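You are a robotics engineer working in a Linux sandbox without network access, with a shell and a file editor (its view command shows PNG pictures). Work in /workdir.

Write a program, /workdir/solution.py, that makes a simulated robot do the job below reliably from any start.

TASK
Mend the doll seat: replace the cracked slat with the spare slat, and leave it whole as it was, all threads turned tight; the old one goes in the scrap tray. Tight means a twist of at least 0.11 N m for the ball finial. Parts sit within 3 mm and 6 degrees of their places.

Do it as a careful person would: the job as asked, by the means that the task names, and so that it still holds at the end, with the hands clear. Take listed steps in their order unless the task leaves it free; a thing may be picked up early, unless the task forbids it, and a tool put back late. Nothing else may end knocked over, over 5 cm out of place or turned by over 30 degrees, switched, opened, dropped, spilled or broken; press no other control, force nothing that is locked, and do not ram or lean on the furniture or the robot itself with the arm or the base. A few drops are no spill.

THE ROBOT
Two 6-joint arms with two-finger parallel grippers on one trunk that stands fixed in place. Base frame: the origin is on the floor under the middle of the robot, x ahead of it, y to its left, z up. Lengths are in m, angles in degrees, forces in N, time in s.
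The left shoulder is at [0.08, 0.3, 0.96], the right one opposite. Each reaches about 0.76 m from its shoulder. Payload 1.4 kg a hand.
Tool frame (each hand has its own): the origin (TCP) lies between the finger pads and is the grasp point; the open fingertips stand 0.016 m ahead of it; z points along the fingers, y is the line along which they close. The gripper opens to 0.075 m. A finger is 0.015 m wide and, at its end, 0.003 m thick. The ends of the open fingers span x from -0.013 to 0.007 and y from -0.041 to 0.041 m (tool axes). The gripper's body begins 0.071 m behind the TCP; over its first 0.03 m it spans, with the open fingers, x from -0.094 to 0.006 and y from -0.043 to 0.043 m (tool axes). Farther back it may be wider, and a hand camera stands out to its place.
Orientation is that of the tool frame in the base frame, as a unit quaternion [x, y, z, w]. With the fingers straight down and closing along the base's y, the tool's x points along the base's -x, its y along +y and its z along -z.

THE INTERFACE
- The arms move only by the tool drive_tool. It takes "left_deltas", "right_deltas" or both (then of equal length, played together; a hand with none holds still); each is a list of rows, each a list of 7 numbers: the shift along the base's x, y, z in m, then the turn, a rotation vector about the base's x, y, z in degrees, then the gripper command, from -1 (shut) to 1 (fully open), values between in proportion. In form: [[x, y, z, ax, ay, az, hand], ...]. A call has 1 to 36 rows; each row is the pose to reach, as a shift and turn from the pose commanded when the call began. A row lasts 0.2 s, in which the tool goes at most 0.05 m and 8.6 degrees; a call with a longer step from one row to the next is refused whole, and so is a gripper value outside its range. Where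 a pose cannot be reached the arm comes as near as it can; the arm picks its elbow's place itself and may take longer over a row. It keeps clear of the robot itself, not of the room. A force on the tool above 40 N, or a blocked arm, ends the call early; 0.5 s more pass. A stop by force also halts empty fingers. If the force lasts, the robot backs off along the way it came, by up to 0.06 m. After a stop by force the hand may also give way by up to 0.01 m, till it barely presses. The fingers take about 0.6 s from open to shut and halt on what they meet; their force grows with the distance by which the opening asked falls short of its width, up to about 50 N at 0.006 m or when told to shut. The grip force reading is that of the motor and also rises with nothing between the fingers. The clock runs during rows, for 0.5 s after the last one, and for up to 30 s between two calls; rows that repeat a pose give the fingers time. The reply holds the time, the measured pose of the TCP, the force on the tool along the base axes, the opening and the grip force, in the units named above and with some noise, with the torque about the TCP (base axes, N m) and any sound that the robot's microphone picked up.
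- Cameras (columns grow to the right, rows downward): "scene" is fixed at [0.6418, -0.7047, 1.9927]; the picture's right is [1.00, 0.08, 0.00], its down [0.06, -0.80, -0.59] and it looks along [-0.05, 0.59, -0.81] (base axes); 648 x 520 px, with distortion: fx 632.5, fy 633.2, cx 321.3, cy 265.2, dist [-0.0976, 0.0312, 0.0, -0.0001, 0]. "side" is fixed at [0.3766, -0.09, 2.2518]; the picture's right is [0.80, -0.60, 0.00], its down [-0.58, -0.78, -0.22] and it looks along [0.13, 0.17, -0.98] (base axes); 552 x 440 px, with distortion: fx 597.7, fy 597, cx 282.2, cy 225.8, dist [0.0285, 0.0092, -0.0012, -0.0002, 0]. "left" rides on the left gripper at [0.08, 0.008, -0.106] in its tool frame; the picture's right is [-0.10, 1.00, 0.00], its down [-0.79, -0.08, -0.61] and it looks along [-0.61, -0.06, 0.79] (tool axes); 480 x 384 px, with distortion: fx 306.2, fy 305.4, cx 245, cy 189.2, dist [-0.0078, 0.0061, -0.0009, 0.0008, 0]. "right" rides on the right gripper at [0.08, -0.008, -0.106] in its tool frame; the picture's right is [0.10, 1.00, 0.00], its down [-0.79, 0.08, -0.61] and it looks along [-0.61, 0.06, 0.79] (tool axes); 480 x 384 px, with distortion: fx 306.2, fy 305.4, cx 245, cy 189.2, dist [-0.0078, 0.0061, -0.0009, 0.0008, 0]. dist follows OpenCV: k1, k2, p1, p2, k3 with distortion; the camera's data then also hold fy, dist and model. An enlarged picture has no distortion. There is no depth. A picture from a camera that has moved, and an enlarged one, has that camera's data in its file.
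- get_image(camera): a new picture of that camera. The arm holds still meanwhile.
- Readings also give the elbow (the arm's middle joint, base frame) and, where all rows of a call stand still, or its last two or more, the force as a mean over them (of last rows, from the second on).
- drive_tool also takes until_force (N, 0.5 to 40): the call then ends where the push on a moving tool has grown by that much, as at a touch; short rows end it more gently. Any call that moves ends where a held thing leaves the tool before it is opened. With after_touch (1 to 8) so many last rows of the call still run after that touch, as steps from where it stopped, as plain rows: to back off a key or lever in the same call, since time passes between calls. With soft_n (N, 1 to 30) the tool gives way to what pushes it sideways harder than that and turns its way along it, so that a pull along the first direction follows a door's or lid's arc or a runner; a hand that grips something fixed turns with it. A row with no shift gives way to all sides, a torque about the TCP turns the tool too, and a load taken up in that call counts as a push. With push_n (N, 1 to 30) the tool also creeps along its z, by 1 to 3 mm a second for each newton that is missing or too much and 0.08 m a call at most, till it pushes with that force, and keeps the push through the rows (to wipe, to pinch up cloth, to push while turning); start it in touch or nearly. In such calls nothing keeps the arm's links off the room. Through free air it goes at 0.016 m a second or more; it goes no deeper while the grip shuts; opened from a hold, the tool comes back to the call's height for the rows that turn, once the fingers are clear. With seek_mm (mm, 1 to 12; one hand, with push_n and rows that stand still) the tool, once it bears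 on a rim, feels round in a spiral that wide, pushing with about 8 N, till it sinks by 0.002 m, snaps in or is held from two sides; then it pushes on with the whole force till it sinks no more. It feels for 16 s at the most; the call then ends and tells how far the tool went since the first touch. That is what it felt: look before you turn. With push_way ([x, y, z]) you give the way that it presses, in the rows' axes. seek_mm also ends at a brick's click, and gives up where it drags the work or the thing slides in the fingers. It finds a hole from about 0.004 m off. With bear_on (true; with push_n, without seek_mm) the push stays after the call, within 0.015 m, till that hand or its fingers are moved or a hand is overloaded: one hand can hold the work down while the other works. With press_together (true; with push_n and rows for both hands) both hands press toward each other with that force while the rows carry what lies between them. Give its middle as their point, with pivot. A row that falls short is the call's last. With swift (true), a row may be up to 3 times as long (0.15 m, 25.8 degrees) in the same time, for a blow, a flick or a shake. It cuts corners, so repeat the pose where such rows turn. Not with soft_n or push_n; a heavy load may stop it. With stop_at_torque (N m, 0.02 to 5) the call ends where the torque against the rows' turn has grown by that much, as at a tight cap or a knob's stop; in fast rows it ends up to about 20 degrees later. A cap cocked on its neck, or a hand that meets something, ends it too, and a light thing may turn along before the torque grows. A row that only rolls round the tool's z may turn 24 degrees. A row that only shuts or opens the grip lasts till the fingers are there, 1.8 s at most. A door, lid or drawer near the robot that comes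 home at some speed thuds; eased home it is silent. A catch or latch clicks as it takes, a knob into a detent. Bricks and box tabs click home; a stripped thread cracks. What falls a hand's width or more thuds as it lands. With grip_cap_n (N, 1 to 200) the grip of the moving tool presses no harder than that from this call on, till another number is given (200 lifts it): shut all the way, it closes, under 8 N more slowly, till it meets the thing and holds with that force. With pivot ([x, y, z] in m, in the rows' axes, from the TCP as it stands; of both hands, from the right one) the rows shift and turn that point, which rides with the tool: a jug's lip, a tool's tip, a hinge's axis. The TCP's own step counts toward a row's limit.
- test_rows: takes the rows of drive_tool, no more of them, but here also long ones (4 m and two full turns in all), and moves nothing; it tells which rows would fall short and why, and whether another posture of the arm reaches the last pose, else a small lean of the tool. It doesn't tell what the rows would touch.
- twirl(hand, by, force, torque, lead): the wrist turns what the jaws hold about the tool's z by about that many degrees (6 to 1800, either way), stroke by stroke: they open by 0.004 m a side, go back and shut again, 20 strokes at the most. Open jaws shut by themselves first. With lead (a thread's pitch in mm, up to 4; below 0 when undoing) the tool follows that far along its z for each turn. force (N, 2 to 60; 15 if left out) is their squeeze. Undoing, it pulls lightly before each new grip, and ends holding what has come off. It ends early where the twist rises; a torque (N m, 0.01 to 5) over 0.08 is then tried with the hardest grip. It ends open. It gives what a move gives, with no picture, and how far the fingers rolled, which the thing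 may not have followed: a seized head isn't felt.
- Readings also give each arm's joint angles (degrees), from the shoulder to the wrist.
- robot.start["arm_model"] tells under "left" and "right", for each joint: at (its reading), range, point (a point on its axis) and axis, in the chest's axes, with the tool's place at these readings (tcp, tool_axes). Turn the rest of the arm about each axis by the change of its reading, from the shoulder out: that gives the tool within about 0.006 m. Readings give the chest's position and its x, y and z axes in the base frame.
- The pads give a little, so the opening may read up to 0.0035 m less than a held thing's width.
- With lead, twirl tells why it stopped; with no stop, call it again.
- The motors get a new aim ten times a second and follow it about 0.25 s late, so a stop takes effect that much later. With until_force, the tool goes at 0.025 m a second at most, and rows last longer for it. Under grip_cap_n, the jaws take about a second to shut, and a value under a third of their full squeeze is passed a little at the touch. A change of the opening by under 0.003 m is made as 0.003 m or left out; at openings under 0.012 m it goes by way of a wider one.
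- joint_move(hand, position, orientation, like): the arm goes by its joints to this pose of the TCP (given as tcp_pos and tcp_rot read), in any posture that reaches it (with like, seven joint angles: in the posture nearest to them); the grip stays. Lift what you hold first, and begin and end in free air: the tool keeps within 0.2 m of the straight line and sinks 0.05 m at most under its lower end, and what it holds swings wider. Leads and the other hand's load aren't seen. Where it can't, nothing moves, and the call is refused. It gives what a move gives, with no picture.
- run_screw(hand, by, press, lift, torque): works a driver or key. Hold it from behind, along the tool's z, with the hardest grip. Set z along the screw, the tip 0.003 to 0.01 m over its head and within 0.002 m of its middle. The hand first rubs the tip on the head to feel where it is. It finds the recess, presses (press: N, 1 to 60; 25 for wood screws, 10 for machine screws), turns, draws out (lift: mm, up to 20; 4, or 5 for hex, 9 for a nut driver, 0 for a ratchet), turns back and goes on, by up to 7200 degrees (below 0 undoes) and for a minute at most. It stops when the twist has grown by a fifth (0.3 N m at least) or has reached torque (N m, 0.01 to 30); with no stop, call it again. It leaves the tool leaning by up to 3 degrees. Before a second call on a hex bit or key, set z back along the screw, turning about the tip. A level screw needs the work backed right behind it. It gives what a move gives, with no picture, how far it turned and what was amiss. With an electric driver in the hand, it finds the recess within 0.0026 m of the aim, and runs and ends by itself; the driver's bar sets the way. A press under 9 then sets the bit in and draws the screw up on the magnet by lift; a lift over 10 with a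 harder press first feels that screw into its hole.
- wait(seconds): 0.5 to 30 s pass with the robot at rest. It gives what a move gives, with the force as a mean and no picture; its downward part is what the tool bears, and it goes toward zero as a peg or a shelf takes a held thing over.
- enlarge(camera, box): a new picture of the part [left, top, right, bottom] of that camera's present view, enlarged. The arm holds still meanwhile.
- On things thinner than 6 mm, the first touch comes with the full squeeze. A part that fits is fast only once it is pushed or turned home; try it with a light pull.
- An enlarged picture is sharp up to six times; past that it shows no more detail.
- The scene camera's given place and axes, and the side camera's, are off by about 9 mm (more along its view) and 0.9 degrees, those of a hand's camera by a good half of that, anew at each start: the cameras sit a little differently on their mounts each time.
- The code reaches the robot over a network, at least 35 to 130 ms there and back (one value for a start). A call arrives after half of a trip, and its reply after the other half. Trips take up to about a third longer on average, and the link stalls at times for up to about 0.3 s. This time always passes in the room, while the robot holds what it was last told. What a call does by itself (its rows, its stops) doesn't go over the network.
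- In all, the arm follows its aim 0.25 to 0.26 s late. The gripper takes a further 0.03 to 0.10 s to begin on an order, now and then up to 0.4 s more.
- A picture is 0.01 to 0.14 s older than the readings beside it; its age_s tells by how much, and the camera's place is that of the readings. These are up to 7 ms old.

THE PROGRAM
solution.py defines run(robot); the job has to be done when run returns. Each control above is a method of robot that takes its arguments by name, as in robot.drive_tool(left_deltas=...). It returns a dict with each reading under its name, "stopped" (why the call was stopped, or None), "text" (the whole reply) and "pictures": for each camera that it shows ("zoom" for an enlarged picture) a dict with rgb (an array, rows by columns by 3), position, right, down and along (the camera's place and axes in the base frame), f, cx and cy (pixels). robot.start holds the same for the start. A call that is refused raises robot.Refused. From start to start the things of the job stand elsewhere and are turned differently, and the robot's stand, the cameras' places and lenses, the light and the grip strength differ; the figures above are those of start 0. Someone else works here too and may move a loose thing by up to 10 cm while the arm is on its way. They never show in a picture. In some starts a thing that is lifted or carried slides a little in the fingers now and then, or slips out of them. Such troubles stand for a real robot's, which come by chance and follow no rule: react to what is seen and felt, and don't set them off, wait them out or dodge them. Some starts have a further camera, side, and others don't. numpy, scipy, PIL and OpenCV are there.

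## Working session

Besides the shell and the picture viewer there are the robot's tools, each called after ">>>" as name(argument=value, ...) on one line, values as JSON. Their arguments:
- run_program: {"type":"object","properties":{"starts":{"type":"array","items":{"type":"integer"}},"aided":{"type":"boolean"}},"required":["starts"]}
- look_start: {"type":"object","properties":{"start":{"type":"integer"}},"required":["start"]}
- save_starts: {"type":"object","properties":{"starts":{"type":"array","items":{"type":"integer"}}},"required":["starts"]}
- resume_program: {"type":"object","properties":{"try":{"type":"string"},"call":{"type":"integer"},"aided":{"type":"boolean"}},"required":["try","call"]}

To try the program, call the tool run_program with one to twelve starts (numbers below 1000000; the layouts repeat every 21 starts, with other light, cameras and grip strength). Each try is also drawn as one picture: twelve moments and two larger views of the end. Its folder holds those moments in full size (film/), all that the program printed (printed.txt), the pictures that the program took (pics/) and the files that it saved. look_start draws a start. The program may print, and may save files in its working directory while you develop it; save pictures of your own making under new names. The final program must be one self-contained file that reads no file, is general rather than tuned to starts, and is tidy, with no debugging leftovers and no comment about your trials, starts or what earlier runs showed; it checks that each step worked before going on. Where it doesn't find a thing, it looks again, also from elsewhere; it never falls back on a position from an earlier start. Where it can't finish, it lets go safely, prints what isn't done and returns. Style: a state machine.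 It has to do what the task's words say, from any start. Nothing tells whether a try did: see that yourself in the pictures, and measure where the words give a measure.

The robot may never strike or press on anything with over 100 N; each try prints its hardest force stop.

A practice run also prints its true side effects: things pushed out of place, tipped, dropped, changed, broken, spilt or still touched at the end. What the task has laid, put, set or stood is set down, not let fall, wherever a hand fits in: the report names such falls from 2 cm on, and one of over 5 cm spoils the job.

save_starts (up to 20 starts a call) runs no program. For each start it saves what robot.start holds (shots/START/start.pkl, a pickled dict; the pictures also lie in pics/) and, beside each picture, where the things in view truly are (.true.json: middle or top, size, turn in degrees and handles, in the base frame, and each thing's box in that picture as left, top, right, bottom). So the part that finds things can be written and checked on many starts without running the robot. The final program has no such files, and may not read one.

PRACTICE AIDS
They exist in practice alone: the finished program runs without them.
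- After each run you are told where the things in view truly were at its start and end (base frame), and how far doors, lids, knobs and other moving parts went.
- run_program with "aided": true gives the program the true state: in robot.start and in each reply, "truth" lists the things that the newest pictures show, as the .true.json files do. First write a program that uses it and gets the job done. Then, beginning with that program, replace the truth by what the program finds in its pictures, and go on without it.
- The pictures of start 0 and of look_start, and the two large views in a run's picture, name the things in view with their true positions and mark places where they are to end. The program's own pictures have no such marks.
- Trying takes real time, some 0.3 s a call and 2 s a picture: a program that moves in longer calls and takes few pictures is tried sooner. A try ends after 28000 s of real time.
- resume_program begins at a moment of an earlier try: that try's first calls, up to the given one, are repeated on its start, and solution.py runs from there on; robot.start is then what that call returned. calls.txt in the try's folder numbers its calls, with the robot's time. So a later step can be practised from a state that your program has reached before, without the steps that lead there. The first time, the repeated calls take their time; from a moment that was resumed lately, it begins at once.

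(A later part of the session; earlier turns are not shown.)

```bash
cd /workdir/dev; cat p4_arm.py
```

```text
# ---------------------------------------------------------------- the arms

JOINTS = [0, 1, 3, 4, 5, 6]
STIFFNESS = np.array([80.0, 80.0, 80.0, 10.0, 10.0, 10.0])
PLAY = np.array([0.2, 0.03, 0.08, 0.0, 0.13, 0.06]) * DEG
USUAL_LAG = np.array([[0.4, 1.25, 0.85, 1.15, 1.05, 1.0], [-0.35, -1.65, -1.3, -1.2, -1.0, -1.05]]) * DEG
TOUCH = 2.5     # the push, in N, beyond what it takes to get the shoulder moving
FULL_OPENING = 0.075
FINGERTIP = np.array([0.0062, 0.0015, 0.0155])


class Trouble(Exception):
    """A step did not work out."""


class Chain:
    """An arm's kinematics, from the model that the robot gives."""

    def __init__(self, start, side):
        model, chest = start["arm_model"][side], np.array(start["chest position"])
        self.zero = np.radians(model["at"])[JOINTS]
        self.limits = np.radians(model["range"])[JOINTS]
        self.points = np.array(model["point"])[JOINTS] + chest
        axes = np.array(model["axis"])[JOINTS]
        self.axes = axes / np.linalg.norm(axes, axis=1, keepdims=True)
        self.tip = pose(np.array(model["tcp"]) + chest,
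                        Rotation.from_matrix(np.array(model["tool_axes"]).T).as_matrix())

    def forward(self, angles):
        """The tool's pose and its Jacobian."""
        frame, axes, points = np.eye(4), [], []
        for axis, point, angle in zip(self.axes, self.points, angles - self.zero):
            axes.append(frame[:3, :3] @ axis)
            points.append(carry(frame, point))
            spin = rotation(axis * angle)
            frame = frame @ pose(point - spin @ point, spin)
        frame = frame @ self.tip
        return frame, np.vstack([np.cross(axes, frame[:3, 3] - np.array(points)).T, np.transpose(axes)])

    def solve(self, goal, seed=None):
        """Joint angles for a tool pose, or None."""
        if seed is None:
            seed = self.zero.copy()
            out = goal[:3, 3] - self.points[0]
            swing = np.arctan2(out[1], out[0])
            seed[0] = swing * self.axes[0, 2]
            seed[5] = wrap(heading(goal) + 180 - swing / DEG) * DEG * np.sign(self.axes[5, 2])
        angles = seed.copy()
        for _ in range(30):
            frame, jacobian = self.forward(angles)
            miss = gap(frame, goal)
            if np.linalg.norm(miss) < 1e-6:
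                return angles
            step = np.linalg.solve(jacobian.T @ jacobian + 1e-6 * np.eye(6), jacobian.T @ miss)
            angles = angles + step * min(1, 0.4 / np.abs(step).max())
        return None

    def room(self, angles):
        """Degrees left to the nearest joint limit."""
        if angles is None:
            return -90.0
        return np.minimum(angles - self.limits[:, 0], self.limits[:, 1] - angles).min() / DEG


class Link:
    """The robot and its latest readings."""

    def __init__(self, robot):
        self.robot, self.readings = robot, robot.start

    def call(self, name, **arguments):
        try:
            reply = getattr(self.robot, name)(**arguments)
        except self.robot.Refused as refusal:
            raise Trouble(f"{name} was refused: {refusal}") from refusal
        if "left_tcp_pos" in reply:
            self.readings = reply
        return reply

    def picture(self, camera, box=None):
        if box is None:
            return self.robot.get_image(camera=camera)["pictures"][camera]
        return self.robot.enlarge(camera=camera, box=[int(round(v)) for v in box])["pictures"]["zoom"]


class Arm:
    """Moves one hand by its true pose: allows for the joints' friction and for what its camera saw of their error."""

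    def __init__(self, link, side):
        self.link, self.side = link, side
        self.chain = Chain(link.robot.start, side)
        self.error, self.offset, self.slack = np.zeros(6), np.zeros(3), np.zeros(6)
        self.usual = self.error, self.offset
        tie = np.block([[np.eye(6), np.zeros((6, 3))], [-self.chain.forward(self.chain.zero)[1][:3], np.eye(3)]])
        self.likely_errors = tie * np.r_[np.array([1, 1, 1.5, 3, 2.5, 2.5]) * DEG, np.full(3, 6 * MM)]
        self.doubt = self.likely_errors @ self.likely_errors.T
        self.seen_at = self.motors()
        self.lag = USUAL_LAG.copy()
        self.aim = self.motors()
        self.grip = 1.0
        picture = link.robot.start["pictures"][side]
        self.mount = inverse(self.chain.forward(self.aim)[0]) @ camera_pose(picture)
        self.neutral, self.calibrated = None, False
        self.body = Body(self.tool)
        self.kick = np.full((2, 6), 1.3)

    def reading(self, name):
        return self.link.readings[f"{self.side}_{name}"]

    @property
    def opening(self):
        return self.reading("opening")

    def motors(self):
        """The motors' angles, refined by the finer reading of the tool's pose."""
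        angles = np.radians(self.reading("joint angles"))[JOINTS]
        frame, jacobian = self.chain.forward(angles)
        read = pose(self.reading("tcp_pos"), Rotation.from_quat(self.reading("tcp_rot")).as_matrix())
        trust = np.repeat([1 / 1e-4, 1 / 6e-4], 3)
        system = np.vstack([jacobian * trust[:, None], np.eye(6) / 5e-4])
        return angles + np.linalg.lstsq(system, np.r_[gap(frame, read) * trust, np.zeros(6)], rcond=None)[0]

    def joints(self):
        return self.motors() + self.slack

    def forward(self, angles):
        """The tool's true pose and its Jacobian."""
        frame, jacobian = self.chain.forward(angles + self.error)
        return shift(*self.offset) @ frame, jacobian

    @property
    def tool(self):
        return self.forward(self.joints())[0]

    def jacobian(self, point):
        """How each joint shifts and turns a thing at this point that goes with the hand."""
        frame, jacobian = self.forward(self.joints())
        jacobian[:3] += np.cross(jacobian[3:].T, point - frame[:3, 3]).T
        return jacobian

    def believe(self, tool, angles):
        """Take this as the tool's true pose at these angles, and share the surprise out among the arm's errors."""
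        travel = min(1.0, np.abs(angles - self.seen_at).max() / (30 * DEG)) + 0.02
        self.doubt += travel * np.diag(np.r_[np.full(6, 0.25 * DEG), np.full(3, 2.5 * MM)] ** 2)
        self.seen_at = angles
        for _ in range(3):
            frame, jacobian = self.forward(angles)
            effect = np.c_[jacobian, np.eye(6, 3)]
            gain = self.doubt @ effect.T @ np.linalg.inv(effect @ self.doubt @ effect.T + 1e-9 * np.eye(6))
            change = gain @ gap(frame, tool)
            self.error, self.offset = self.error + change[:6], self.offset + change[6:]
        self.doubt -= gain @ effect @ self.doubt

    def forget(self, share):
        """Draw the arm's errors back toward those that hold all over the table."""
        self.error = self.error + share * (self.usual[0] - self.error)
        self.offset = self.offset + share * (self.usual[1] - self.offset)

    def sees(self, tool, point):
        """Whether the camera shows this point ahead of the fingers with the tool at this pose."""
        right, down, along = carry(inverse(tool @ self.mount), point)
        return abs(right) < 0.7 * along and -0.55 * along < down < 0.3 * along

    def uncertainty(self):
        """How far off the tool may be before a look."""
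        return spread(4, 4, 4, 1, 1, 1) + np.repeat([0, np.sqrt(np.trace(self.doubt[3:6, 3:6]) / 3)], 3)

    def angles_for(self, tool, seed=None):
        angles = self.chain.solve(shift(*-self.offset) @ tool, None if seed is None else seed + self.error)
        return None if angles is None else angles - self.error

    def room(self, tool):
        """Degrees left to the nearest joint limit with the tool at this pose."""
        return self.chain.room(self.angles_for(tool))

    def ease(self, tool, bend=35):
        """The same, if the elbow is to keep this much of a bend: an arm that is stretched out has no reach to spare."""
        angles = self.angles_for(tool)
        return min(self.chain.room(angles), 0 if angles is None else angles[2] / DEG - bend)

    def send(self, aims, **options):
        """Play a list of motor aims, split into rows and calls that the robot accepts."""
        aims = [np.clip(aim, self.chain.limits[:, 0] + 0.2 * DEG, self.chain.limits[:, 1] - 0.2 * DEG) for aim in aims]
        rows, last = [], self.aim
        for aim in aims:
            step = gap(self.chain.forward(last)[0], self.chain.forward(aim)[0])
            count = int(max(np.linalg.norm(step[:3]) / 0.04, np.linalg.norm(step[3:]) / (7.8 * DEG))) + 1
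            rows += [last + (aim - last) * (i + 1) / count for i in range(count)]
            last = aim
        while rows:
            batch, rows = rows[:36], rows[36:]
            begin = self.chain.forward(self.aim)[0]
            steps = [gap(begin, self.chain.forward(aim)[0]) for aim in batch]
            deltas = [[*map(float, step[:3]), *map(float, step[3:] / DEG), float(self.grip)] for step in steps]
            reply = self.link.call("drive_tool", **{f"{self.side}_deltas": deltas}, **options)
            self.aim = batch[-1]
            stopped = reply["stopped"] or next((reply[key] for key in reply if "out of reach" in key), None)
            if stopped:
                self.anchor()
                return stopped
        return None

    def anchor(self):
        """Make the commanded pose a known one again."""
        self.aim = self.motors()
        frame = self.chain.forward(self.aim)[0]
        try:
            self.link.call("joint_move", hand=self.side, position=frame[:3, 3].tolist(),
                           orientation=Rotation.from_matrix(frame[:3, :3]).as_quat().tolist(),
                           like=list(self.reading("joint angles")))
        except Trouble as trouble:
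            print(trouble)

    def follow(self, path, rest=1, **options):
        """Take the motors through these angles, each aimed ahead by its friction."""
        last, ahead = self.joints(), self.aim - self.joints()
        way, run, aims = np.zeros(6), np.zeros(6), []
        mark = last.copy()
        for index, angles in enumerate(path):
            coming = path[min(index + 2, len(path) - 1)] - mark
            now = np.where(np.abs(coming) > 0.12 * DEG, np.sign(coming), way)
            run = np.where(now == way, run, 0) + np.abs(angles - last)
            way = now
            mark = np.where(way * (angles - mark) > 0, angles, mark)
            ahead = np.where(way > 0, self.lag[0] + PLAY, np.where(way < 0, self.lag[1] - PLAY, ahead))
            if not aims and np.abs(last + ahead - self.aim).max() > 0.5 * DEG:
                aims.append(0.2 * self.aim + 0.8 * (last + ahead))
            aims.append(np.where(way == 0, self.aim, angles + ahead))
            last = angles
        stopped = self.send(aims + aims[-1:] * rest, **options)
        self.slack = np.where(way == 0, self.slack, -way * PLAY)
        if not stopped:
            seen = self.aim - self.motors()
            for row, sign in enumerate((1, -1)):
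                usable = (way == sign) & (run > 0.6 * DEG) & (np.abs(seen / USUAL_LAG[row] - 1) < 0.7)
                self.lag[row, usable] += 0.35 * (seen - self.lag[row])[usable]
        return stopped

    def bear(self, path, force, ease):
        """Go on from the first of these angles through the others while exerting a force; ease takes it off again."""
        middle, half = self.lag.mean(0), (self.lag[0] - self.lag[1]) / 2
        aims = []
        for angles, motion in zip(path, np.gradient(path, axis=0)):
            load = force @ self.chain.forward(angles)[1][:3] / STIFFNESS
            way = np.clip(motion / (0.05 * DEG) + np.clip(load / half, -1, 1), -1, 1)
            aims.append(angles + middle + way * half + load)
        stopped = self.send(aims + aims[-1:] + [path[-1] + middle] * ease)
        if stopped:
            raise Trouble(f"the {self.side} arm was stopped: {stopped}")

    def plan(self, goals, speed, angles=None, turn_speed=38.0):
        """Motor angles, one set for each row, along straight lines through these tool poses."""
        angles, path = self.joints() if angles is None else angles, []
        frame = self.forward(angles)[0]
        for goal in goals:
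            step = gap(frame, goal)
            seconds = max(np.linalg.norm(step[:3]) / speed, np.linalg.norm(step[3:]) / DEG / turn_speed)
            count = max(1, int(np.ceil(seconds / 0.2)))
            parts = list(np.arange(1, count + 1) / count)
            if count > 2 and goal is goals[-1]:
                parts.insert(-1, 1 - 0.3 / count)
            for part in parts:
                angles = self.angles_for(moved(frame, step * part), angles)
                if self.chain.room(angles) < -1.0:
                    raise Trouble(f"the {self.side} arm cannot reach {moved(frame, step * part)[:3, 3].round(3)}")
                path.append(angles)
            frame = goal
        return path

    def go(self, path, **options):
        stopped = self.follow(path, **options)
        if stopped:
            raise Trouble(f"the {self.side} arm was stopped: {stopped}")

    def move(self, *goals, speed=0.1, **options):
        self.go(self.plan(goals, speed), **options)

    def nudge(self, change):
        """Step the motors by a fraction of their friction's width, with pulses of one row."""
        goal, middle, half = self.motors() + change, self.lag.mean(0), (self.lag[0] - self.lag[1]) / 2
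        for _ in range(6):
            before = self.motors()
            left = np.where(change != 0, goal - before, 0)
            active = np.abs(left) > 0.035 * DEG
            if not active.any():
                break
            which = (left[active] < 0).astype(int), np.nonzero(active)[0]
            pulse = np.zeros(6)
            pulse[active] = (np.sign(left) * half)[active] * (self.kick[which] + 1.6 * np.sqrt(np.abs(left[active]) / DEG))
            self.send([np.where(active, before, goal) + middle + pulse, goal + middle])
            share = (self.motors() - before)[active] / left[active]
            self.kick[which] = np.clip(self.kick[which] + 0.2 * np.clip(0.8 - share, -1.5, 1), 0.5, 2.4)

    def sink(self, depth, push=np.zeros(6)):
        """Lower the tool by the shoulder alone, so that no other joint breaks loose but those that push it aside."""
        angles, half = self.motors(), (self.lag[0] - self.lag[1]) / 2
        change = -depth / self.chain.forward(angles)[1][2, 1]
        parts = np.array([0, 0] * bool(push.any()) + [0, 0.35, 0.7, 1, 1])
        aims = np.tile(angles + self.lag.mean(0) + push + half * np.clip(push / (0.2 * DEG), -1, 1), (len(parts), 1))
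        aims[:, 1] = angles[1] + self.lag[int(change < 0), 1] + change * parts
        self.send(aims)

    def touch_down(self, reach=0.045):
        """Lower the hand, by this much at the most, till it or what it holds rests on something."""
        lever = abs(self.forward(self.joints())[1][2, 1])
        stride = lever * (self.lag[0, 1] / 2 + TOUCH * lever / STIFFNESS[1])
        heights, shortfall = [self.tool[2, 3]], 0.0
        while heights[0] - heights[-1] < reach:
            self.sink(stride + shortfall)
            heights.append(self.tool[2, 3])
            sunk = heights[-2] - heights[-1]
            note("sink", round(sunk * 1e3, 1), "of", round(stride * 1e3, 1))  # dev
            if len(heights) == 2 and sunk < min(0.65 * stride, 4 * MM):
                shortfall = stride - max(sunk, 0.0)     # the shoulder's friction may be higher than was reckoned
            elif sunk < 0.3 * stride:
                return self.relax()
        raise Trouble(f"the {self.side} hand finds nothing to rest on")

    def relax(self):
        """Stop pressing on whatever the hand bears against."""
        self.send([self.motors() + self.lag.mean(0)] * 2)

    def permits(self, tools):
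        """Whether the robot would let the hand go through these poses, with room for the joints' lag."""
        begin = self.chain.forward(self.aim)[0]
        solved = [self.angles_for(tool) for tool in tools]
        if min(map(self.chain.room, solved)) < 2:
            return False
        steps = [gap(begin, shift(-0.005, 0, -0.008) @ self.chain.forward(angles)[0]) for angles in solved]
        deltas = [[*map(float, step[:3]), *map(float, step[3:] / DEG), float(self.grip)] for step in steps]
        return "fall short" not in self.link.call("test_rows", **{f"{self.side}_deltas": deltas})["text"]

    def set_opening(self, width, **options):
        self.grip = float(np.clip(2 * width / FULL_OPENING - 1, -1, 1))
        self.send([self.aim] * 2, **options)

    def close(self, force):
        self.grip = -1.0
        self.send([self.aim] * 3, grip_cap_n=float(force))
        return self.opening

    def shoot(self, box=None):
        return Shot(self, self.joints(), self.opening, self.link.picture(self.side, box))

    def calibrate(self, shots):
        """Find where the camera sits on the hand from the two open fingertips, if both show clearly."""
        views = [shot.view(Body(np.eye(4))) for shot in shots]
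        brightest = np.max([view.rgb for view in views], axis=(0, 3))
        half, rays = np.mean([shot.opening for shot in shots]) / 2 + FINGERTIP[1], []
        for side in (-1, 1):
            tip = find_tip(brightest, views[0].project([FINGERTIP[0], side * half, FINGERTIP[2]]))
            if tip is None:
                return
            rays.append(views[0].rays(tip)[0])
        reach = np.linalg.lstsq(np.c_[-rays[0], rays[1]], [0, 2 * half, 0], rcond=None)[0]
        place = FINGERTIP * [1, 0, 1] - (reach[0] * rays[0] + reach[1] * rays[1]) / 2
        if np.linalg.norm(place - self.mount[:3, 3]) < 0.02:
            self.mount[:3, 3], self.neutral = place, np.median([view.neutral for view in views], axis=0)
            self.calibrated = True


class Shot(namedtuple("Shot", "arm angles opening picture")):
    """A picture from a hand's camera and how the arm stood."""

    def tool(self):
        return Body(self.arm.forward(self.angles)[0], sigma=self.arm.uncertainty())

    def view(self, tool):
        """The picture, hung on a body that stands for the tool."""
        screens = hand_pieces(tool, self.opening) + [Body(np.eye(4), TRUNK)]
        return View(self.picture, Body(self.arm.mount, parent=tool), self.arm.neutral, screens)


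def hand_pieces(tool, opening):
    fingers = [Body(shift(y=side * opening / 2), FINGERS[side], tool) for side in (-1, 1)]
    return fingers + [Body(np.eye(4), PALM, tool)]


def hand_bodies(frame, opening):
    """A whole hand with its tool at this pose; the first body stands for the tool."""
    tool = Body(frame, WRIST)
    return [tool, *hand_pieces(tool, opening)]


def camera_pose(picture):
    axes = np.c_[picture["right"], picture["down"], picture["along"]]
    return pose(picture["position"], Rotation.from_matrix(axes).as_matrix())


def find_tip(brightness, near, reach=36):
    """The top of the dark finger that enters a window of the picture from below."""
    u, v = np.round(near).astype(int) - reach
    window = cv2.resize(brightness[v:v + 2 * reach, u:u + 2 * reach], None, fx=4, fy=4, interpolation=cv2.INTER_CUBIC)
    dark, bright = np.percentile(window[-20:], 8), np.median(window[:60])
    labels = cv2.connectedComponents((window < (dark + bright) / 2).astype(np.uint8))[1]
    counts = np.bincount(labels[-1])[1:]
    if bright < 1.5 * dark or not counts.any():
        return None
    rows, columns = np.nonzero(labels == counts.argmax() + 1)
    top = rows.min()
    if top < 8:
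        return None
    return np.array([(columns[rows < top + 5].mean() + 0.5) / 4 - 0.5 + u, top / 4 - 0.5 + v])
```

```bash
cd /workdir/dev; cat p1_geom.py p2_shapes.py dims.py; cat p3_vision.py
```

```text
from collections import Counter, namedtuple
from dataclasses import dataclass
from functools import partial
from itertools import dropwhile, islice, product

import cv2
import numpy as np
from scipy.ndimage import median_filter
from scipy.optimize import least_squares
from scipy.spatial import ConvexHull
from scipy.spatial.transform import Rotation

MM = 1e-3
DEG = np.pi / 180
TABLE = 0.72


# ---------------------------------------------------------------- poses (4 x 4 matrices)

def rotation(vector):
    angle = np.linalg.norm(vector)
    if angle < 1e-12:
        return np.eye(3)
    x, y, z = np.asarray(vector) / angle
    k = np.array([[0, -z, y], [z, 0, -x], [-y, x, 0]])
    return np.eye(3) + np.sin(angle) * k + (1 - np.cos(angle)) * k @ k


def rotation_vector(matrix):
    return Rotation.from_matrix(matrix).as_rotvec()


def pose(position=(0, 0, 0), matrix=None):
    result = np.eye(4)
    result[:3, 3] = position
    if matrix is not None:
        result[:3, :3] = matrix
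    return result


def shift(x=0.0, y=0.0, z=0.0):
    return pose((x, y, z))


def turn(x=0.0, y=0.0, z=0.0):
    """A pure turn by this rotation vector, in degrees."""
    return pose(matrix=rotation(np.array([x, y, z]) * DEG))


def raised(frame, height):
    return shift(z=height) @ frame


def inverse(frame):
    return pose(-frame[:3, 3] @ frame[:3, :3], frame[:3, :3].T)


def carry(frame, points):
    return np.asarray(points, float) @ frame[:3, :3].T + frame[:3, 3]


def gap(frame, goal):
    """Shift and turn (outer axes) that lead from frame to goal."""
    return np.r_[goal[:3, 3] - frame[:3, 3], rotation_vector(goal[:3, :3] @ frame[:3, :3].T)]


def moved(frame, step):
    return pose(frame[:3, 3] + step[:3], rotation(step[3:]) @ frame[:3, :3])


def heading(frame):
    return np.arctan2(frame[1, 0], frame[0, 0]) / DEG


def tilt(frame):
    return np.arccos(np.clip(frame[2, 2], -1, 1)) / DEG


def wrap(degrees, period=360):
    return (degrees + period / 2) % period - period / 2


def on_table(x, y, yaw=0.0):
    return shift(x, y, TABLE) @ turn(z=yaw)


def fingers_down(yaw=0.0, pitch=0.0):
    """Tool axes: fingers down, camera looking along yaw, fingers swung that way by pitch."""
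    return turn(z=yaw) @ turn(y=180 - pitch)


def spread(x, y, z, about_x, about_y, about_z):
    """Standard deviations of a pose, from mm and degrees."""
    return np.array([x * MM, y * MM, z * MM, about_x * DEG, about_y * DEG, about_z * DEG])


# ---------------------------------------------------------------- shapes (sizes in mm)

UNKNOWN, GREEN, WOOD, IVORY, STEEL, RED, HOLE, HAND = range(8)


class Solid:
    """A convex piece of one material."""

    def __init__(self, points, material):
        self.material = material
        points = np.asarray(points, float) * MM
        hull = ConvexHull(points)
        self.points = points[hull.vertices]
        first = np.unique(hull.equations.round(6), axis=0, return_index=True)[1]
        self.planes = hull.equations[first]
        self.centre = (points.min(0) + points.max(0)) / 2
        self.radius = np.linalg.norm(points - self.centre, axis=1).max()
        normal = hull.equations[:, :3]
        edges = []
        for face, others in enumerate(hull.neighbors):
            for corner, other in enumerate(others):
                if other > face and normal[face] @ normal[other] < 0.99999:
                    ends = np.delete(hull.simplices[face], corner)
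                    edges.append([points[ends[0]], points[ends[1]], normal[face], normal[other]])
        self.edges = np.array(edges)
        along = [np.linspace(a, b, int(np.linalg.norm(b - a) / 0.008) + 2)[1:-1] for a, b in self.edges[:, :2]]
        self.rim = np.concatenate([self.points] + along)

    def distance(self, points):
        """At least how far outside each point lies; below zero inside."""
        return (points @ self.planes[:, :3].T + self.planes[:, 3]).max(-1)

    def hit(self, origin, rays):
        """Distance along each unit ray (inf where it misses) and the normal there."""
        reach = np.full(len(rays), np.inf)
        normals = np.zeros((len(rays), 3))
        to_centre = self.centre - origin
        near = np.nonzero(to_centre @ to_centre - (rays @ to_centre) ** 2 < self.radius ** 2)[0]
        if len(near):
            slope = rays[near] @ self.planes[:, :3].T
            slope[np.abs(slope) < 1e-12] = 1e-12
            cross = -(self.planes[:, :3] @ origin + self.planes[:, 3]) / slope
            entries = np.where(slope < 0, cross, -np.inf)
            entry = entries.max(1)
            inside = (entry > 0) & (entry < np.where(slope > 0, cross, np.inf).min(1))
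            reach[near[inside]] = entry[inside]
            normals[near[inside]] = self.planes[entries.argmax(1)[inside], :3]
        return reach, normals


def block(xs, ys, zs, material, bevel=0.0):
    """A box; bevel is cut off all its edges."""
    points = []
    for full in range(3):
        ranges = [sorted(ends) for ends in (xs, ys, zs)]
        ranges = [(a, b) if i == full else (a + bevel, b - bevel) for i, (a, b) in enumerate(ranges)]
        points += [(x, y, z) for x in ranges[0] for y in ranges[1] for z in ranges[2]]
    return Solid(np.unique(points, axis=0), material)


def plate(outline, half_thickness, material):
    """A convex outline in x and z, drawn out along y."""
    return Solid([(x, y, z) for x, z in outline for y in (-half_thickness, half_thickness)], material)


def turned(profile, material, x=0.0, y=0.0, sides=24):
    """A convex profile of (radius, z) spun about the upright through x, y."""
    angles = np.arange(sides) * 2 * np.pi / sides
    grow = 2 / (1 + np.cos(np.pi / sides))
    return Solid([(x + grow * r * np.cos(a), y + grow * r * np.sin(a), z) for r, z in profile for a in angles],
                 material)

#DIMS

def seat_frame():
    """The seat without its loose parts. Origin: on the table between the posts; y points to the back."""
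    solids = [block((-82, 82), (-131, 13), (52, 64), WOOD, 1.0)]
    for side in (-1, 1):
        solids += [block((side * 66, side * 80), (-10.9, 10.9), (62, 166), GREEN),
                   block((side * 58.1, side * 80), (-10.9, 10.9), (0, 54), GREEN),
                   turned([(3, 165), (3, 189)], STEEL, x=side * 72, sides=12)]
        solids += [block((side * 58.1, side * 66), (lip * 4.6, lip * 10.9), (62, 166), GREEN) for lip in (-1, 1)]
    return solids


def top_rail():
    bar = [(i * x, k * y, z) for i, k, z in product((-1, 1), (-1, 1), (0, 14)) for x, y in ((84, 9), (82, 11))]
    crest = plate([(41.5 * x, 33 - 19 * x * x) for x in np.linspace(-1, 1, 13)], 4, GREEN)
    return [Solid(bar, GREEN), crest] + [turned([(3.6, 13.9), (3.6, 14.03)], HOLE, x=x) for x in (-72, 72)]


def back_slat():
    tabs = [block((side * 57.7, side * 65.5), (-4, 4), (0, 34), GREEN) for side in (-1, 1)]
    cuts = np.linspace(-1, 1, 7)
    return tabs + [plate([(57.7 * x, z) for x in ends for z in (8.7, 29.5 - 5.1 * x * x)], 4, GREEN)
                   for ends in zip(cuts, cuts[1:])]


def ball_finial():
    ball = [(11.95 * np.sin(a), 19.1 - 11.95 * np.cos(a)) for a in np.linspace(0.3, np.pi - 0.1, 12)]
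    profiles = ball, [(7.9, 0), (7.9, 4.4), (6, 5.9)], [(6, 4.4), (6, 10)]
    return [turned(profile, IVORY) for profile in profiles] + [turned([(3.3, -0.03), (3.3, 0.1)], HOLE, sides=12)]


def slat_stand():
    ridges = [block((-72, 72), (slot + side * 4.6, slot + side * 12.5), (8, 21), WOOD)
              for slot in (-90, -30, 30, 90) for side in (-1, 1)]
    return [block((-110, 110), (-140, 140), (0, 9), WOOD)] + ridges


def scrap_tray():
    solids = [block((-100, 100), (-75, 75), (0, 4), RED)]
    for side in (-1, 1):
        solids += [block((side * 97, side * 100), (-75, 75), (0, 35), RED),
                   block((-100, 100), (side * 72, side * 75), (0, 35), RED)]
    return solids


def finger(side):
    """One finger in tool axes, with its pad at y = 0."""
    sections = [(16.5, -6, 3.5), (-8, -25, 8), (-36, -49, 15.5), (-48, -68, 19), (-55, -95, 21), (-72, -95, 25)]
    rings = [[(x, side * y, z) for x in (back, 7) for y in (-0.3, thickness)] for z, back, thickness in sections]
    return [Solid(lower + upper, HAND) for lower, upper in zip(rings, rings[1:])]


FRAME, STAND, TRAY = seat_frame(), slat_stand(), scrap_tray()
FINGERS = {side: finger(side) for side in (-1, 1)}
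PALM = [block((-94, 9), (-45, 45), (-110, -64), HAND)]
WRIST = [block((9, 70), (-20, 20), (-130, -112), HAND), block((70, 106), (-27, 27), (-136, -97), HAND),
         turned([(32, -110), (32, -135)], HAND, x=-44, sides=8), turned([(62, -135), (62, -215)], HAND, x=-44, sides=8)]
FOREARM = [turned([(85, -130), (85, -215)], HAND, x=-44, sides=12)]
UNDER_SEAT = [block((-80, 80), (-129, 11), (0, 58), WOOD)]
TRUNK = [block((-100, 140), (-450, 450), (840, 920), HAND)]
OFF_TABLE = [block((-300, -170), (170, 600), (0, 500), UNKNOWN)]     # past the table's end, seen from the slat stand



# ---------------------------------------------------------------- pictures and pose fitting

class Body:
    """A frame, with or without a shape, whose pose in its parent is known up to sigma."""

    def __init__(self, local, shape=(), parent=None, sigma=None):
        self.shape = shape
        self.place(local, parent, sigma)

    def place(self, local, parent=None, sigma=None):
        self.local, self.expected, self.parent, self.sigma = local, local, parent, sigma

    @property
    def world(self):
        return self.local if self.parent is None else self.parent.world @ self.local

    def lineage(self):
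        return [self] + (self.parent.lineage() if self.parent else [])


def clearance(movers, obstacles, least=0.04):
    """The narrowest gap between two sets of bodies, if it is under least."""
    for mover in movers:
        for obstacle in obstacles:
            there = inverse(obstacle.world) @ mover.world
            back = inverse(there)
            for one in mover.shape:
                centre = carry(there, one.centre)
                for other in obstacle.shape:
                    if other.distance(centre) < one.radius + least:
                        least = min(least, other.distance(carry(there, one.rim)).min(),
                                    one.distance(carry(back, other.rim)).min())
    return least


def ramp(values, low, high):
    return np.clip((values - low) / (high - low), 0, 1)


def chroma(rgb):
    logs = np.log(rgb + 8)
    return np.stack([logs[..., 1] - logs[..., 0], logs[..., 1] - logs[..., 2]], -1)


class View:
    """One picture without its distortion, its material maps and the camera that took it."""

    def __init__(self, picture, camera, neutral=None, screens=()):
        self.camera, self.screens = camera, list(screens)
        self.focal = np.array([picture["f"], picture.get("fy", picture["f"])])
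        self.middle = np.array([picture["cx"], picture["cy"]]) - 0.5
        self.rgb = np.asarray(picture["rgb"], np.float32)
        self.size = np.array(self.rgb.shape[1::-1])
        if "dist" in picture:
            matrix = np.diag([*self.focal, 1.0])
            matrix[:2, 2] = self.middle
            maps = cv2.initUndistortRectifyMap(matrix, np.array(picture["dist"], float), None, matrix,
                                               tuple(self.size), cv2.CV_32FC1)
            self.rgb = cv2.remap(self.rgb, *maps, cv2.INTER_CUBIC, borderMode=cv2.BORDER_REPLICATE).clip(0, 255)
        smooth = cv2.GaussianBlur(self.rgb, (0, 0), 0.9)
        colour = chroma(smooth)
        self.neutral = self.table_colour(smooth, colour) if neutral is None else neutral
        cool, yellow = np.moveaxis(colour - self.neutral, -1, 0)
        green, lit = cool + 0.55 * yellow, ramp(smooth[..., 1], 10, 20)
        self.maps = {GREEN: ramp(green, 0.10, 0.15) * ramp(yellow, 0.04, 0.11) * ramp(smooth[..., 0], 245, 230) * lit,
                     RED: ramp(green, -0.2, -0.32) * lit}
        plain = 1 - np.maximum(self.maps[GREEN], self.maps[RED])
        self.maps[WOOD] = plain * ramp(yellow, 0.07, 0.13) * ramp(green, -0.13, -0.07) * lit
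        self.maps[IVORY] = plain * np.maximum(ramp(yellow, 0.33, 0.26), ramp(green, 0.05, 0.02)) * lit
        self.maps[STEEL], self.maps[HOLE] = plain, np.ones_like(plain)

    @staticmethod
    def table_colour(rgb, colour):
        """The commonest chroma among the fairly bright, greyish pixels."""
        grey = (rgb.max(2) < 245) & (rgb[..., 1] > 0.6 * np.percentile(rgb[..., 1], 70))
        grey &= (np.abs(colour[..., 0] + 0.07) < 0.13) & (np.abs(colour[..., 1] - 0.08) < 0.16)
        if grey.sum() < 100:
            return np.array([-0.07, 0.08])
        samples = colour[grey][::5]
        mode = np.median(samples, 0)
        for _ in range(5):
            weights = np.exp(-((samples - mode) ** 2).sum(1) / (2 * 0.025 ** 2)) + 1e-9
            mode = weights @ samples / weights.sum()
        return mode

    def project(self, points):
        local = carry(inverse(self.camera.world), points)
        return local[..., :2] / np.maximum(local[..., 2:], 1e-3) * self.focal + self.middle

    def rays(self, pixels):
        local = np.c_[(np.atleast_2d(pixels) - self.middle) / self.focal, np.ones(len(np.atleast_2d(pixels)))]
        return local / np.linalg.norm(local, axis=1, keepdims=True) @ self.camera.world[:3, :3].T

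    def contains(self, pixels, border=0):
        return ((pixels >= border) & (pixels <= self.size - 1 - border)).all(-1)

    def shows(self, point):
        return bool(self.contains(self.project(point)))

    def box(self, point, zoom):
        """The part of the picture round this point that is to be enlarged."""
        half = self.size / 2 / zoom
        middle = np.clip(self.project(point), half, self.size - half)
        return [*(middle - half), *(middle + half)]

    def cast(self, bodies, pixels):
        """Distance, material and normal of what these pixels should show."""
        rays = self.rays(pixels)
        reach, material, normal = np.full(len(rays), np.inf), np.zeros(len(rays), int), np.zeros((len(rays), 3))
        for body in list(bodies) + self.screens:
            frame = body.world
            origin, local = carry(inverse(frame), self.camera.world[:3, 3]), rays @ frame[:3, :3]
            for solid in body.shape:
                distance, face = solid.hit(origin, local)
                nearer = distance < reach
                reach[nearer], material[nearer] = distance[nearer], solid.material
                normal[nearer] = face[nearer] @ frame[:3, :3].T
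        return reach, material, normal


def read_image(image, pixels):
    return cv2.remap(image, pixels.astype(np.float32), None, cv2.INTER_LINEAR, borderMode=cv2.BORDER_REPLICATE)


class Outline:
    """Points on those edges of one body that a view should show, and where it does show them."""

    SPACING = 5.0
    STEP = 0.5

    def __init__(self, view, body, bodies, creases):
        self.view, self.body = view, body
        frame, eye = body.world, view.camera.world[:3, 3]
        edges = np.concatenate([solid.edges for solid in body.shape])
        sight = carry(inverse(frame), eye) - edges[:, 0]
        facing = np.einsum("ij,ikj->ik", sight, edges[:, 2:]) > 0
        sharp = np.einsum("ij,ij->i", edges[:, 2], edges[:, 3]) < 0.6
        depth = carry(inverse(view.camera.world) @ frame, edges[:, :2])[..., 2]
        edges = edges[((facing.sum(1) == 1) | (facing.all(1) & sharp)) & (depth.min(1) > 0.02)]
        ends = view.project(carry(frame, edges[:, :2]))
        lengths = np.linalg.norm(ends[:, 1] - ends[:, 0], axis=1) + 1e-9
        walked = np.cumsum(lengths)
        marks = np.arange(self.SPACING / 2, lengths.sum(), self.SPACING)
        index = np.searchsorted(walked, marks)
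        part = 1 - (walked[index] - marks) / lengths[index]
        points = edges[index, 0] + part[:, None] * (edges[index, 1] - edges[index, 0])
        pixels = view.project(carry(frame, points))
        keep = view.contains(pixels, 4)
        index, points, pixels = index[keep], points[keep], pixels[keep]
        self.count = 0
        if not len(points):
            return
        along = (ends[index, 1] - ends[index, 0]) / lengths[index, None]
        across = along[:, ::-1] * [-1, 1]
        sides = np.concatenate([pixels + k * across for k in (-0.2, 0.2, -2.0, 2.0, -4.0, 4.0)])
        reach, material, normal = view.cast(bodies, sides)
        reach, material, normal = reach.reshape(6, -1), material.reshape(6, -1), normal.reshape(6, -1, 3)
        distance = np.linalg.norm(carry(frame, points) - eye, axis=1)
        keep = (np.abs(reach[:2].min(0) - distance) < 1.5 * MM + 2 * distance / view.focal[0])
        keep &= (material != HAND).all(0) & (material[2] == material[0]) & (material[3] == material[1])
        border = material[0] != material[1]
        bend = np.einsum("ij,ij->i", normal[2], normal[3]) < 0.8
        even = np.einsum("kij,kij->ki", normal[:2], normal[2:4]).min(0) > 0.9
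        keep &= border | (creases & bend & even)
        self.points, self.pixels, self.across = points[keep], pixels[keep], across[keep]
        self.materials, self.border, self.count = material[:2, keep], border[keep], int(keep.sum())

    def search(self, reach):
        """Score every place within reach pixels across each edge point."""
        view, pad = self.view, int(2 / self.STEP)
        places = np.arange(-np.ceil(reach) - 2, np.ceil(reach) + 2 + self.STEP / 2, self.STEP)
        line = self.pixels[:, None] + places[:, None] * self.across[:, None]
        along = (self.across[:, ::-1] * [-1, 1])[:, None]

        def profile(image):
            return sum(read_image(image, line + k * along) for k in (-1.6, 0, 1.6)) / 3

        rgb = profile(view.rgb)
        change = (rgb[:, pad + 1:1 - pad] - rgb[:, pad - 1:-1 - pad]) + 0.5 * (
            rgb[:, pad + 2:2 - pad] - rgb[:, pad - 2:-2 - pad])
        level = (rgb[:, :-2 * pad] + rgb[:, 2 * pad:]).mean(2) / 2 + 15
        grey = change.mean(2, keepdims=True)
        contrast = np.sqrt(grey[..., 0] ** 2 + 2 * ((change - grey) ** 2).mean(2))
        left, right = contrast[:, :-2], contrast[:, 2:]
        centre = contrast[:, 1:-1]
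        peak = (centre >= left) & (centre > right)
        nudge = np.where(peak, (left - right) / (2 * np.minimum(left + right - 2 * centre, -1e-6)), 0)
        self.places = places[pad + 1:-pad - 1] + nudge * self.STEP
        strength = centre / level[:, 1:-1]
        fit = np.ones_like(strength)
        maps = {material: profile(view.maps[material]) for material in set(self.materials.ravel()) - {UNKNOWN}}
        for side, part in enumerate((slice(1, -2 * pad - 1), slice(2 * pad + 1, -1))):
            mine, other = self.materials[side], self.materials[1 - side]
            for material, shown in maps.items():
                fit[mine == material] *= 0.04 + 0.96 * shown[mine == material][:, part]
                if material in (GREEN, WOOD, RED):
                    rows = (mine == UNKNOWN) & (other == material)
                    fit[rows] *= 1 - 0.96 * shown[rows][:, part]
        self.scores = peak * fit * strength ** 2 / (strength ** 2 + 0.1 ** 2) * view.contains(line[:, pad + 1:-pad - 1], 1)

    def pull(self, blur):
        """How far each point is from the edge it most likely belongs to, and how sure that is."""
        now = ((self.view.project(carry(self.body.world, self.points)) - self.pixels) * self.across).sum(1)
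        misses = self.places - now[:, None]
        weights = self.scores * np.exp(-0.5 * (misses / blur) ** 2)
        total = weights.sum(1)
        return (weights * misses).sum(1) / (total + 1e-9), total / (total + 0.15)

    def slopes(self, free):
        """Change of each point's place across its edge with each free pose."""
        camera = self.view.camera.world
        world = carry(self.body.world, self.points)
        local = carry(inverse(camera), world)
        scaled = self.across * self.view.focal / local[:, 2:]
        push = np.c_[scaled, -(scaled * local[:, :2]).sum(1) / local[:, 2]] @ camera[:3, :3].T
        result = np.zeros((self.count, 6 * len(free)))
        for sign, chain in ((1, self.body.lineage()), (-1, self.view.camera.lineage())):
            for body in chain:
                if body in free:
                    frame, at = body.world, 6 * free.index(body)
                    result[:, at:at + 3] += sign * push @ frame[:3, :3]
                    result[:, at + 3:at + 6] += sign * np.cross(world - frame[:3, 3], push) @ frame[:3, :3]
        return result


class Fit:
    """Moves every body and camera that has a sigma until the modelled edges lie on the pictured ones."""

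    def __init__(self, views, bodies, blur=8.0):
        self.views, self.bodies = views, bodies
        chains = [b for start in list(bodies) + [v.camera for v in views] for b in start.lineage()]
        self.free = [b for b in dict.fromkeys(chains) if b.sigma is not None]
        while blur > 1.0:
            self.round(blur)
            blur *= 0.55
        self.round(0.8)

    def round(self, blur):
        outlines = [Outline(view, body, self.bodies, blur < 1.7) for view in self.views for body in self.bodies]
        self.outlines = [outline for outline in outlines if outline.count]
        for outline in self.outlines:
            outline.search(2.5 * blur + 1)
        for share in (1.0, 0.85, 0.7, 0.7):
            self.step(blur * share)

    def step(self, blur):
        trust = np.concatenate([body.sigma ** -2.0 for body in self.free])
        drift = np.concatenate([gap(np.eye(4), inverse(body.expected) @ body.local) for body in self.free])
        matrix, vector = np.diag(trust), -trust * drift
        for outline in self.outlines:
            miss, sure = outline.pull(blur)
            slopes = outline.slopes(self.free)
            weights = sure * np.where(outline.border, 1.0, 0.5) / (0.5 + blur) ** 2
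            matrix += slopes.T @ (slopes * weights[:, None])
            vector += slopes.T @ (weights * miss)
        self.covariance = np.linalg.inv(matrix)
        for body, change in zip(self.free, (self.covariance @ vector).reshape(-1, 6)):
            body.local = body.local @ moved(np.eye(4), change)

    def support(self, *bodies):
        """How many of these bodies' expected border points lie on an edge, and how many are expected."""
        found = [outline.pull(1.0)[1][outline.border] > 0.5 for outline in self.outlines if outline.body in bodies]
        found = np.concatenate(found) if found else np.zeros(0)
        return int(found.sum()), len(found)

    def score(self, bodies=None):
        """Edge points found, less those missed; creases count half."""
        return sum(((outline.pull(1.0)[1] - 0.4) * np.where(outline.border, 1.0, 0.5)).sum()
                   for outline in self.outlines if bodies is None or outline.body in bodies)


CELL = 0.008
AREA = np.stack(np.meshgrid(np.arange(-0.05, 1.05, CELL), np.arange(-0.6, 0.95, CELL), indexing="ij"), -1)


def marks(root, bodies):
    """Points spread through the coloured solids of a group, in its root's frame, by material and height."""
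    found = {}
    for body in bodies:
        for solid in body.shape:
            if solid.material in (GREEN, WOOD, RED):
                ranges = zip(solid.points.min(0), solid.points.max(0))
                axes = [np.linspace(a, b, 2 * int((b - a) / 0.018 + 1) + 1)[1::2] for a, b in ranges]
                points = np.stack(np.meshgrid(*axes), -1).reshape(-1, 3)
                frame = pose(root.world[:3, 3] * [0, 0, 1], root.world[:3, :3]) @ inverse(root.world) @ body.world
                for point in carry(frame, points[solid.distance(points) < 2 * MM]):
                    found.setdefault((solid.material, round(point[2] / 0.015) * 0.015), []).append(point[:2])
    return found


def guesses(view, root, bodies, others, allowed, count):
    """The likeliest allowed poses of a group that keeps its height and its way up, judged by its colours alone."""
    pixels = np.stack(np.meshgrid(*[np.arange(0, size, 4) for size in view.size]), -1)
    known = view.cast(others, pixels.reshape(-1, 2))[1].reshape(pixels.shape[:2])
    coloured = np.maximum(view.maps[GREEN], view.maps[WOOD])
    pad, (rows, columns) = 24, AREA.shape[:2]
    turns = np.arange(0, 360, 10)
    scores = np.zeros((len(turns), rows, columns), np.float32)
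    for (material, height), points in marks(root, bodies).items():
        hidden = cv2.dilate(np.isin(known, (material, HAND)).astype(np.float32), np.ones((3, 3)))
        hidden = cv2.resize(hidden, tuple(view.size))
        image = (1.6 * view.maps[material] + 0.4 * coloured * (material != RED) - 1) * (1 - hidden)
        at = view.project(np.dstack([AREA, np.full((rows, columns), height)]))
        layer = np.pad(read_image(cv2.blur(image, (5, 5)), at) * view.contains(at), pad)
        for score, angle in zip(scores, turns):
            for i, j in np.round(np.array(points) @ turn(z=angle)[:2, :2].T / CELL).astype(int) + pad:
                score += layer[i:i + rows, j:j + columns]
    found, scores[:, ~allowed(AREA)] = [], -np.inf
    for _ in range(count):
        k, i, j = np.unravel_index(scores.argmax(), scores.shape)
        frame = shift(*AREA[i, j], root.world[2, 3]) @ turn(z=turns[k]) @ pose(matrix=root.world[:3, :3])
        found.append((float(scores[k, i, j]), frame))
        scores[np.arange(k - 2, k + 3) % len(turns), max(i - 4, 0):i + 5, max(j - 4, 0):j + 5] = -np.inf
    return found


def ball_guesses(view, others, radius, height, allowed, count):
    """The likeliest allowed places of a pale ball with its middle at this height, judged by its round outline."""
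    pixels = np.stack(np.meshgrid(*[np.arange(6, size - 6, 2) for size in view.size]), -1)
    rays, eye = view.rays(pixels.reshape(-1, 2)).reshape(*pixels.shape[:2], 3), view.camera.world[:3, 3]
    middles = eye + rays * (height - eye[2]) / np.minimum(rays[..., 2:], -0.3)
    across = np.cross(rays, view.camera.world[:3, 1])
    across /= np.linalg.norm(across, axis=2, keepdims=True)
    image, steps, pale = np.log(cv2.GaussianBlur(view.rgb, (0, 0), 0.8) + 10), [], []
    for angle in np.arange(16) * np.pi / 8:
        out = radius * (np.cos(angle) * across + np.sin(angle) * np.cross(rays, across))
        inner, outer = view.project(middles + 0.8 * out), view.project(middles + 1.2 * out)
        steps.append(np.linalg.norm(read_image(image, inner) - read_image(image, outer), axis=2))
        pale.append(read_image(view.maps[IVORY], inner))
    known = view.cast(others, pixels[::2, ::2].reshape(-1, 2))[1].reshape(pixels[::2, ::2].shape[:2])
    hidden = cv2.dilate(np.isin(known, (IVORY, HAND)).astype(np.float32), np.ones((3, 3)))
    scores = np.percentile(steps, 25, axis=0) * np.mean(pale, axis=0) * (1 - cv2.resize(hidden, pixels.shape[1::-1]))
    found, scores[~allowed(middles)] = [], -1
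    for _ in range(count):
        row, column = np.unravel_index(scores.argmax(), scores.shape)
        found.append((float(scores[row, column]), middles[row, column]))
        scores[np.linalg.norm(middles - middles[row, column], axis=2) < 2 * radius] = -1
    return found


def blemish(view, slat):
    """How strongly a line across the slat's face stands out."""
    side = np.sign(carry(inverse(slat.world), view.camera.world[:3, 3])[1])
    x, z = np.meshgrid(np.arange(-0.05, 0.05, 0.0005), np.arange(0.011, 0.023, 0.0005))
    points = carry(slat.world, np.dstack([x, np.full_like(x, side * 0.004), z]))
    face = np.log(read_image(cv2.GaussianBlur(view.rgb, (0, 0), 1.2), view.project(points)) + 10)
    unevenness = np.linalg.norm(face - median_filter(face, (1, 25, 1)), axis=2)
    return float(np.median(unevenness.max(1)))
```

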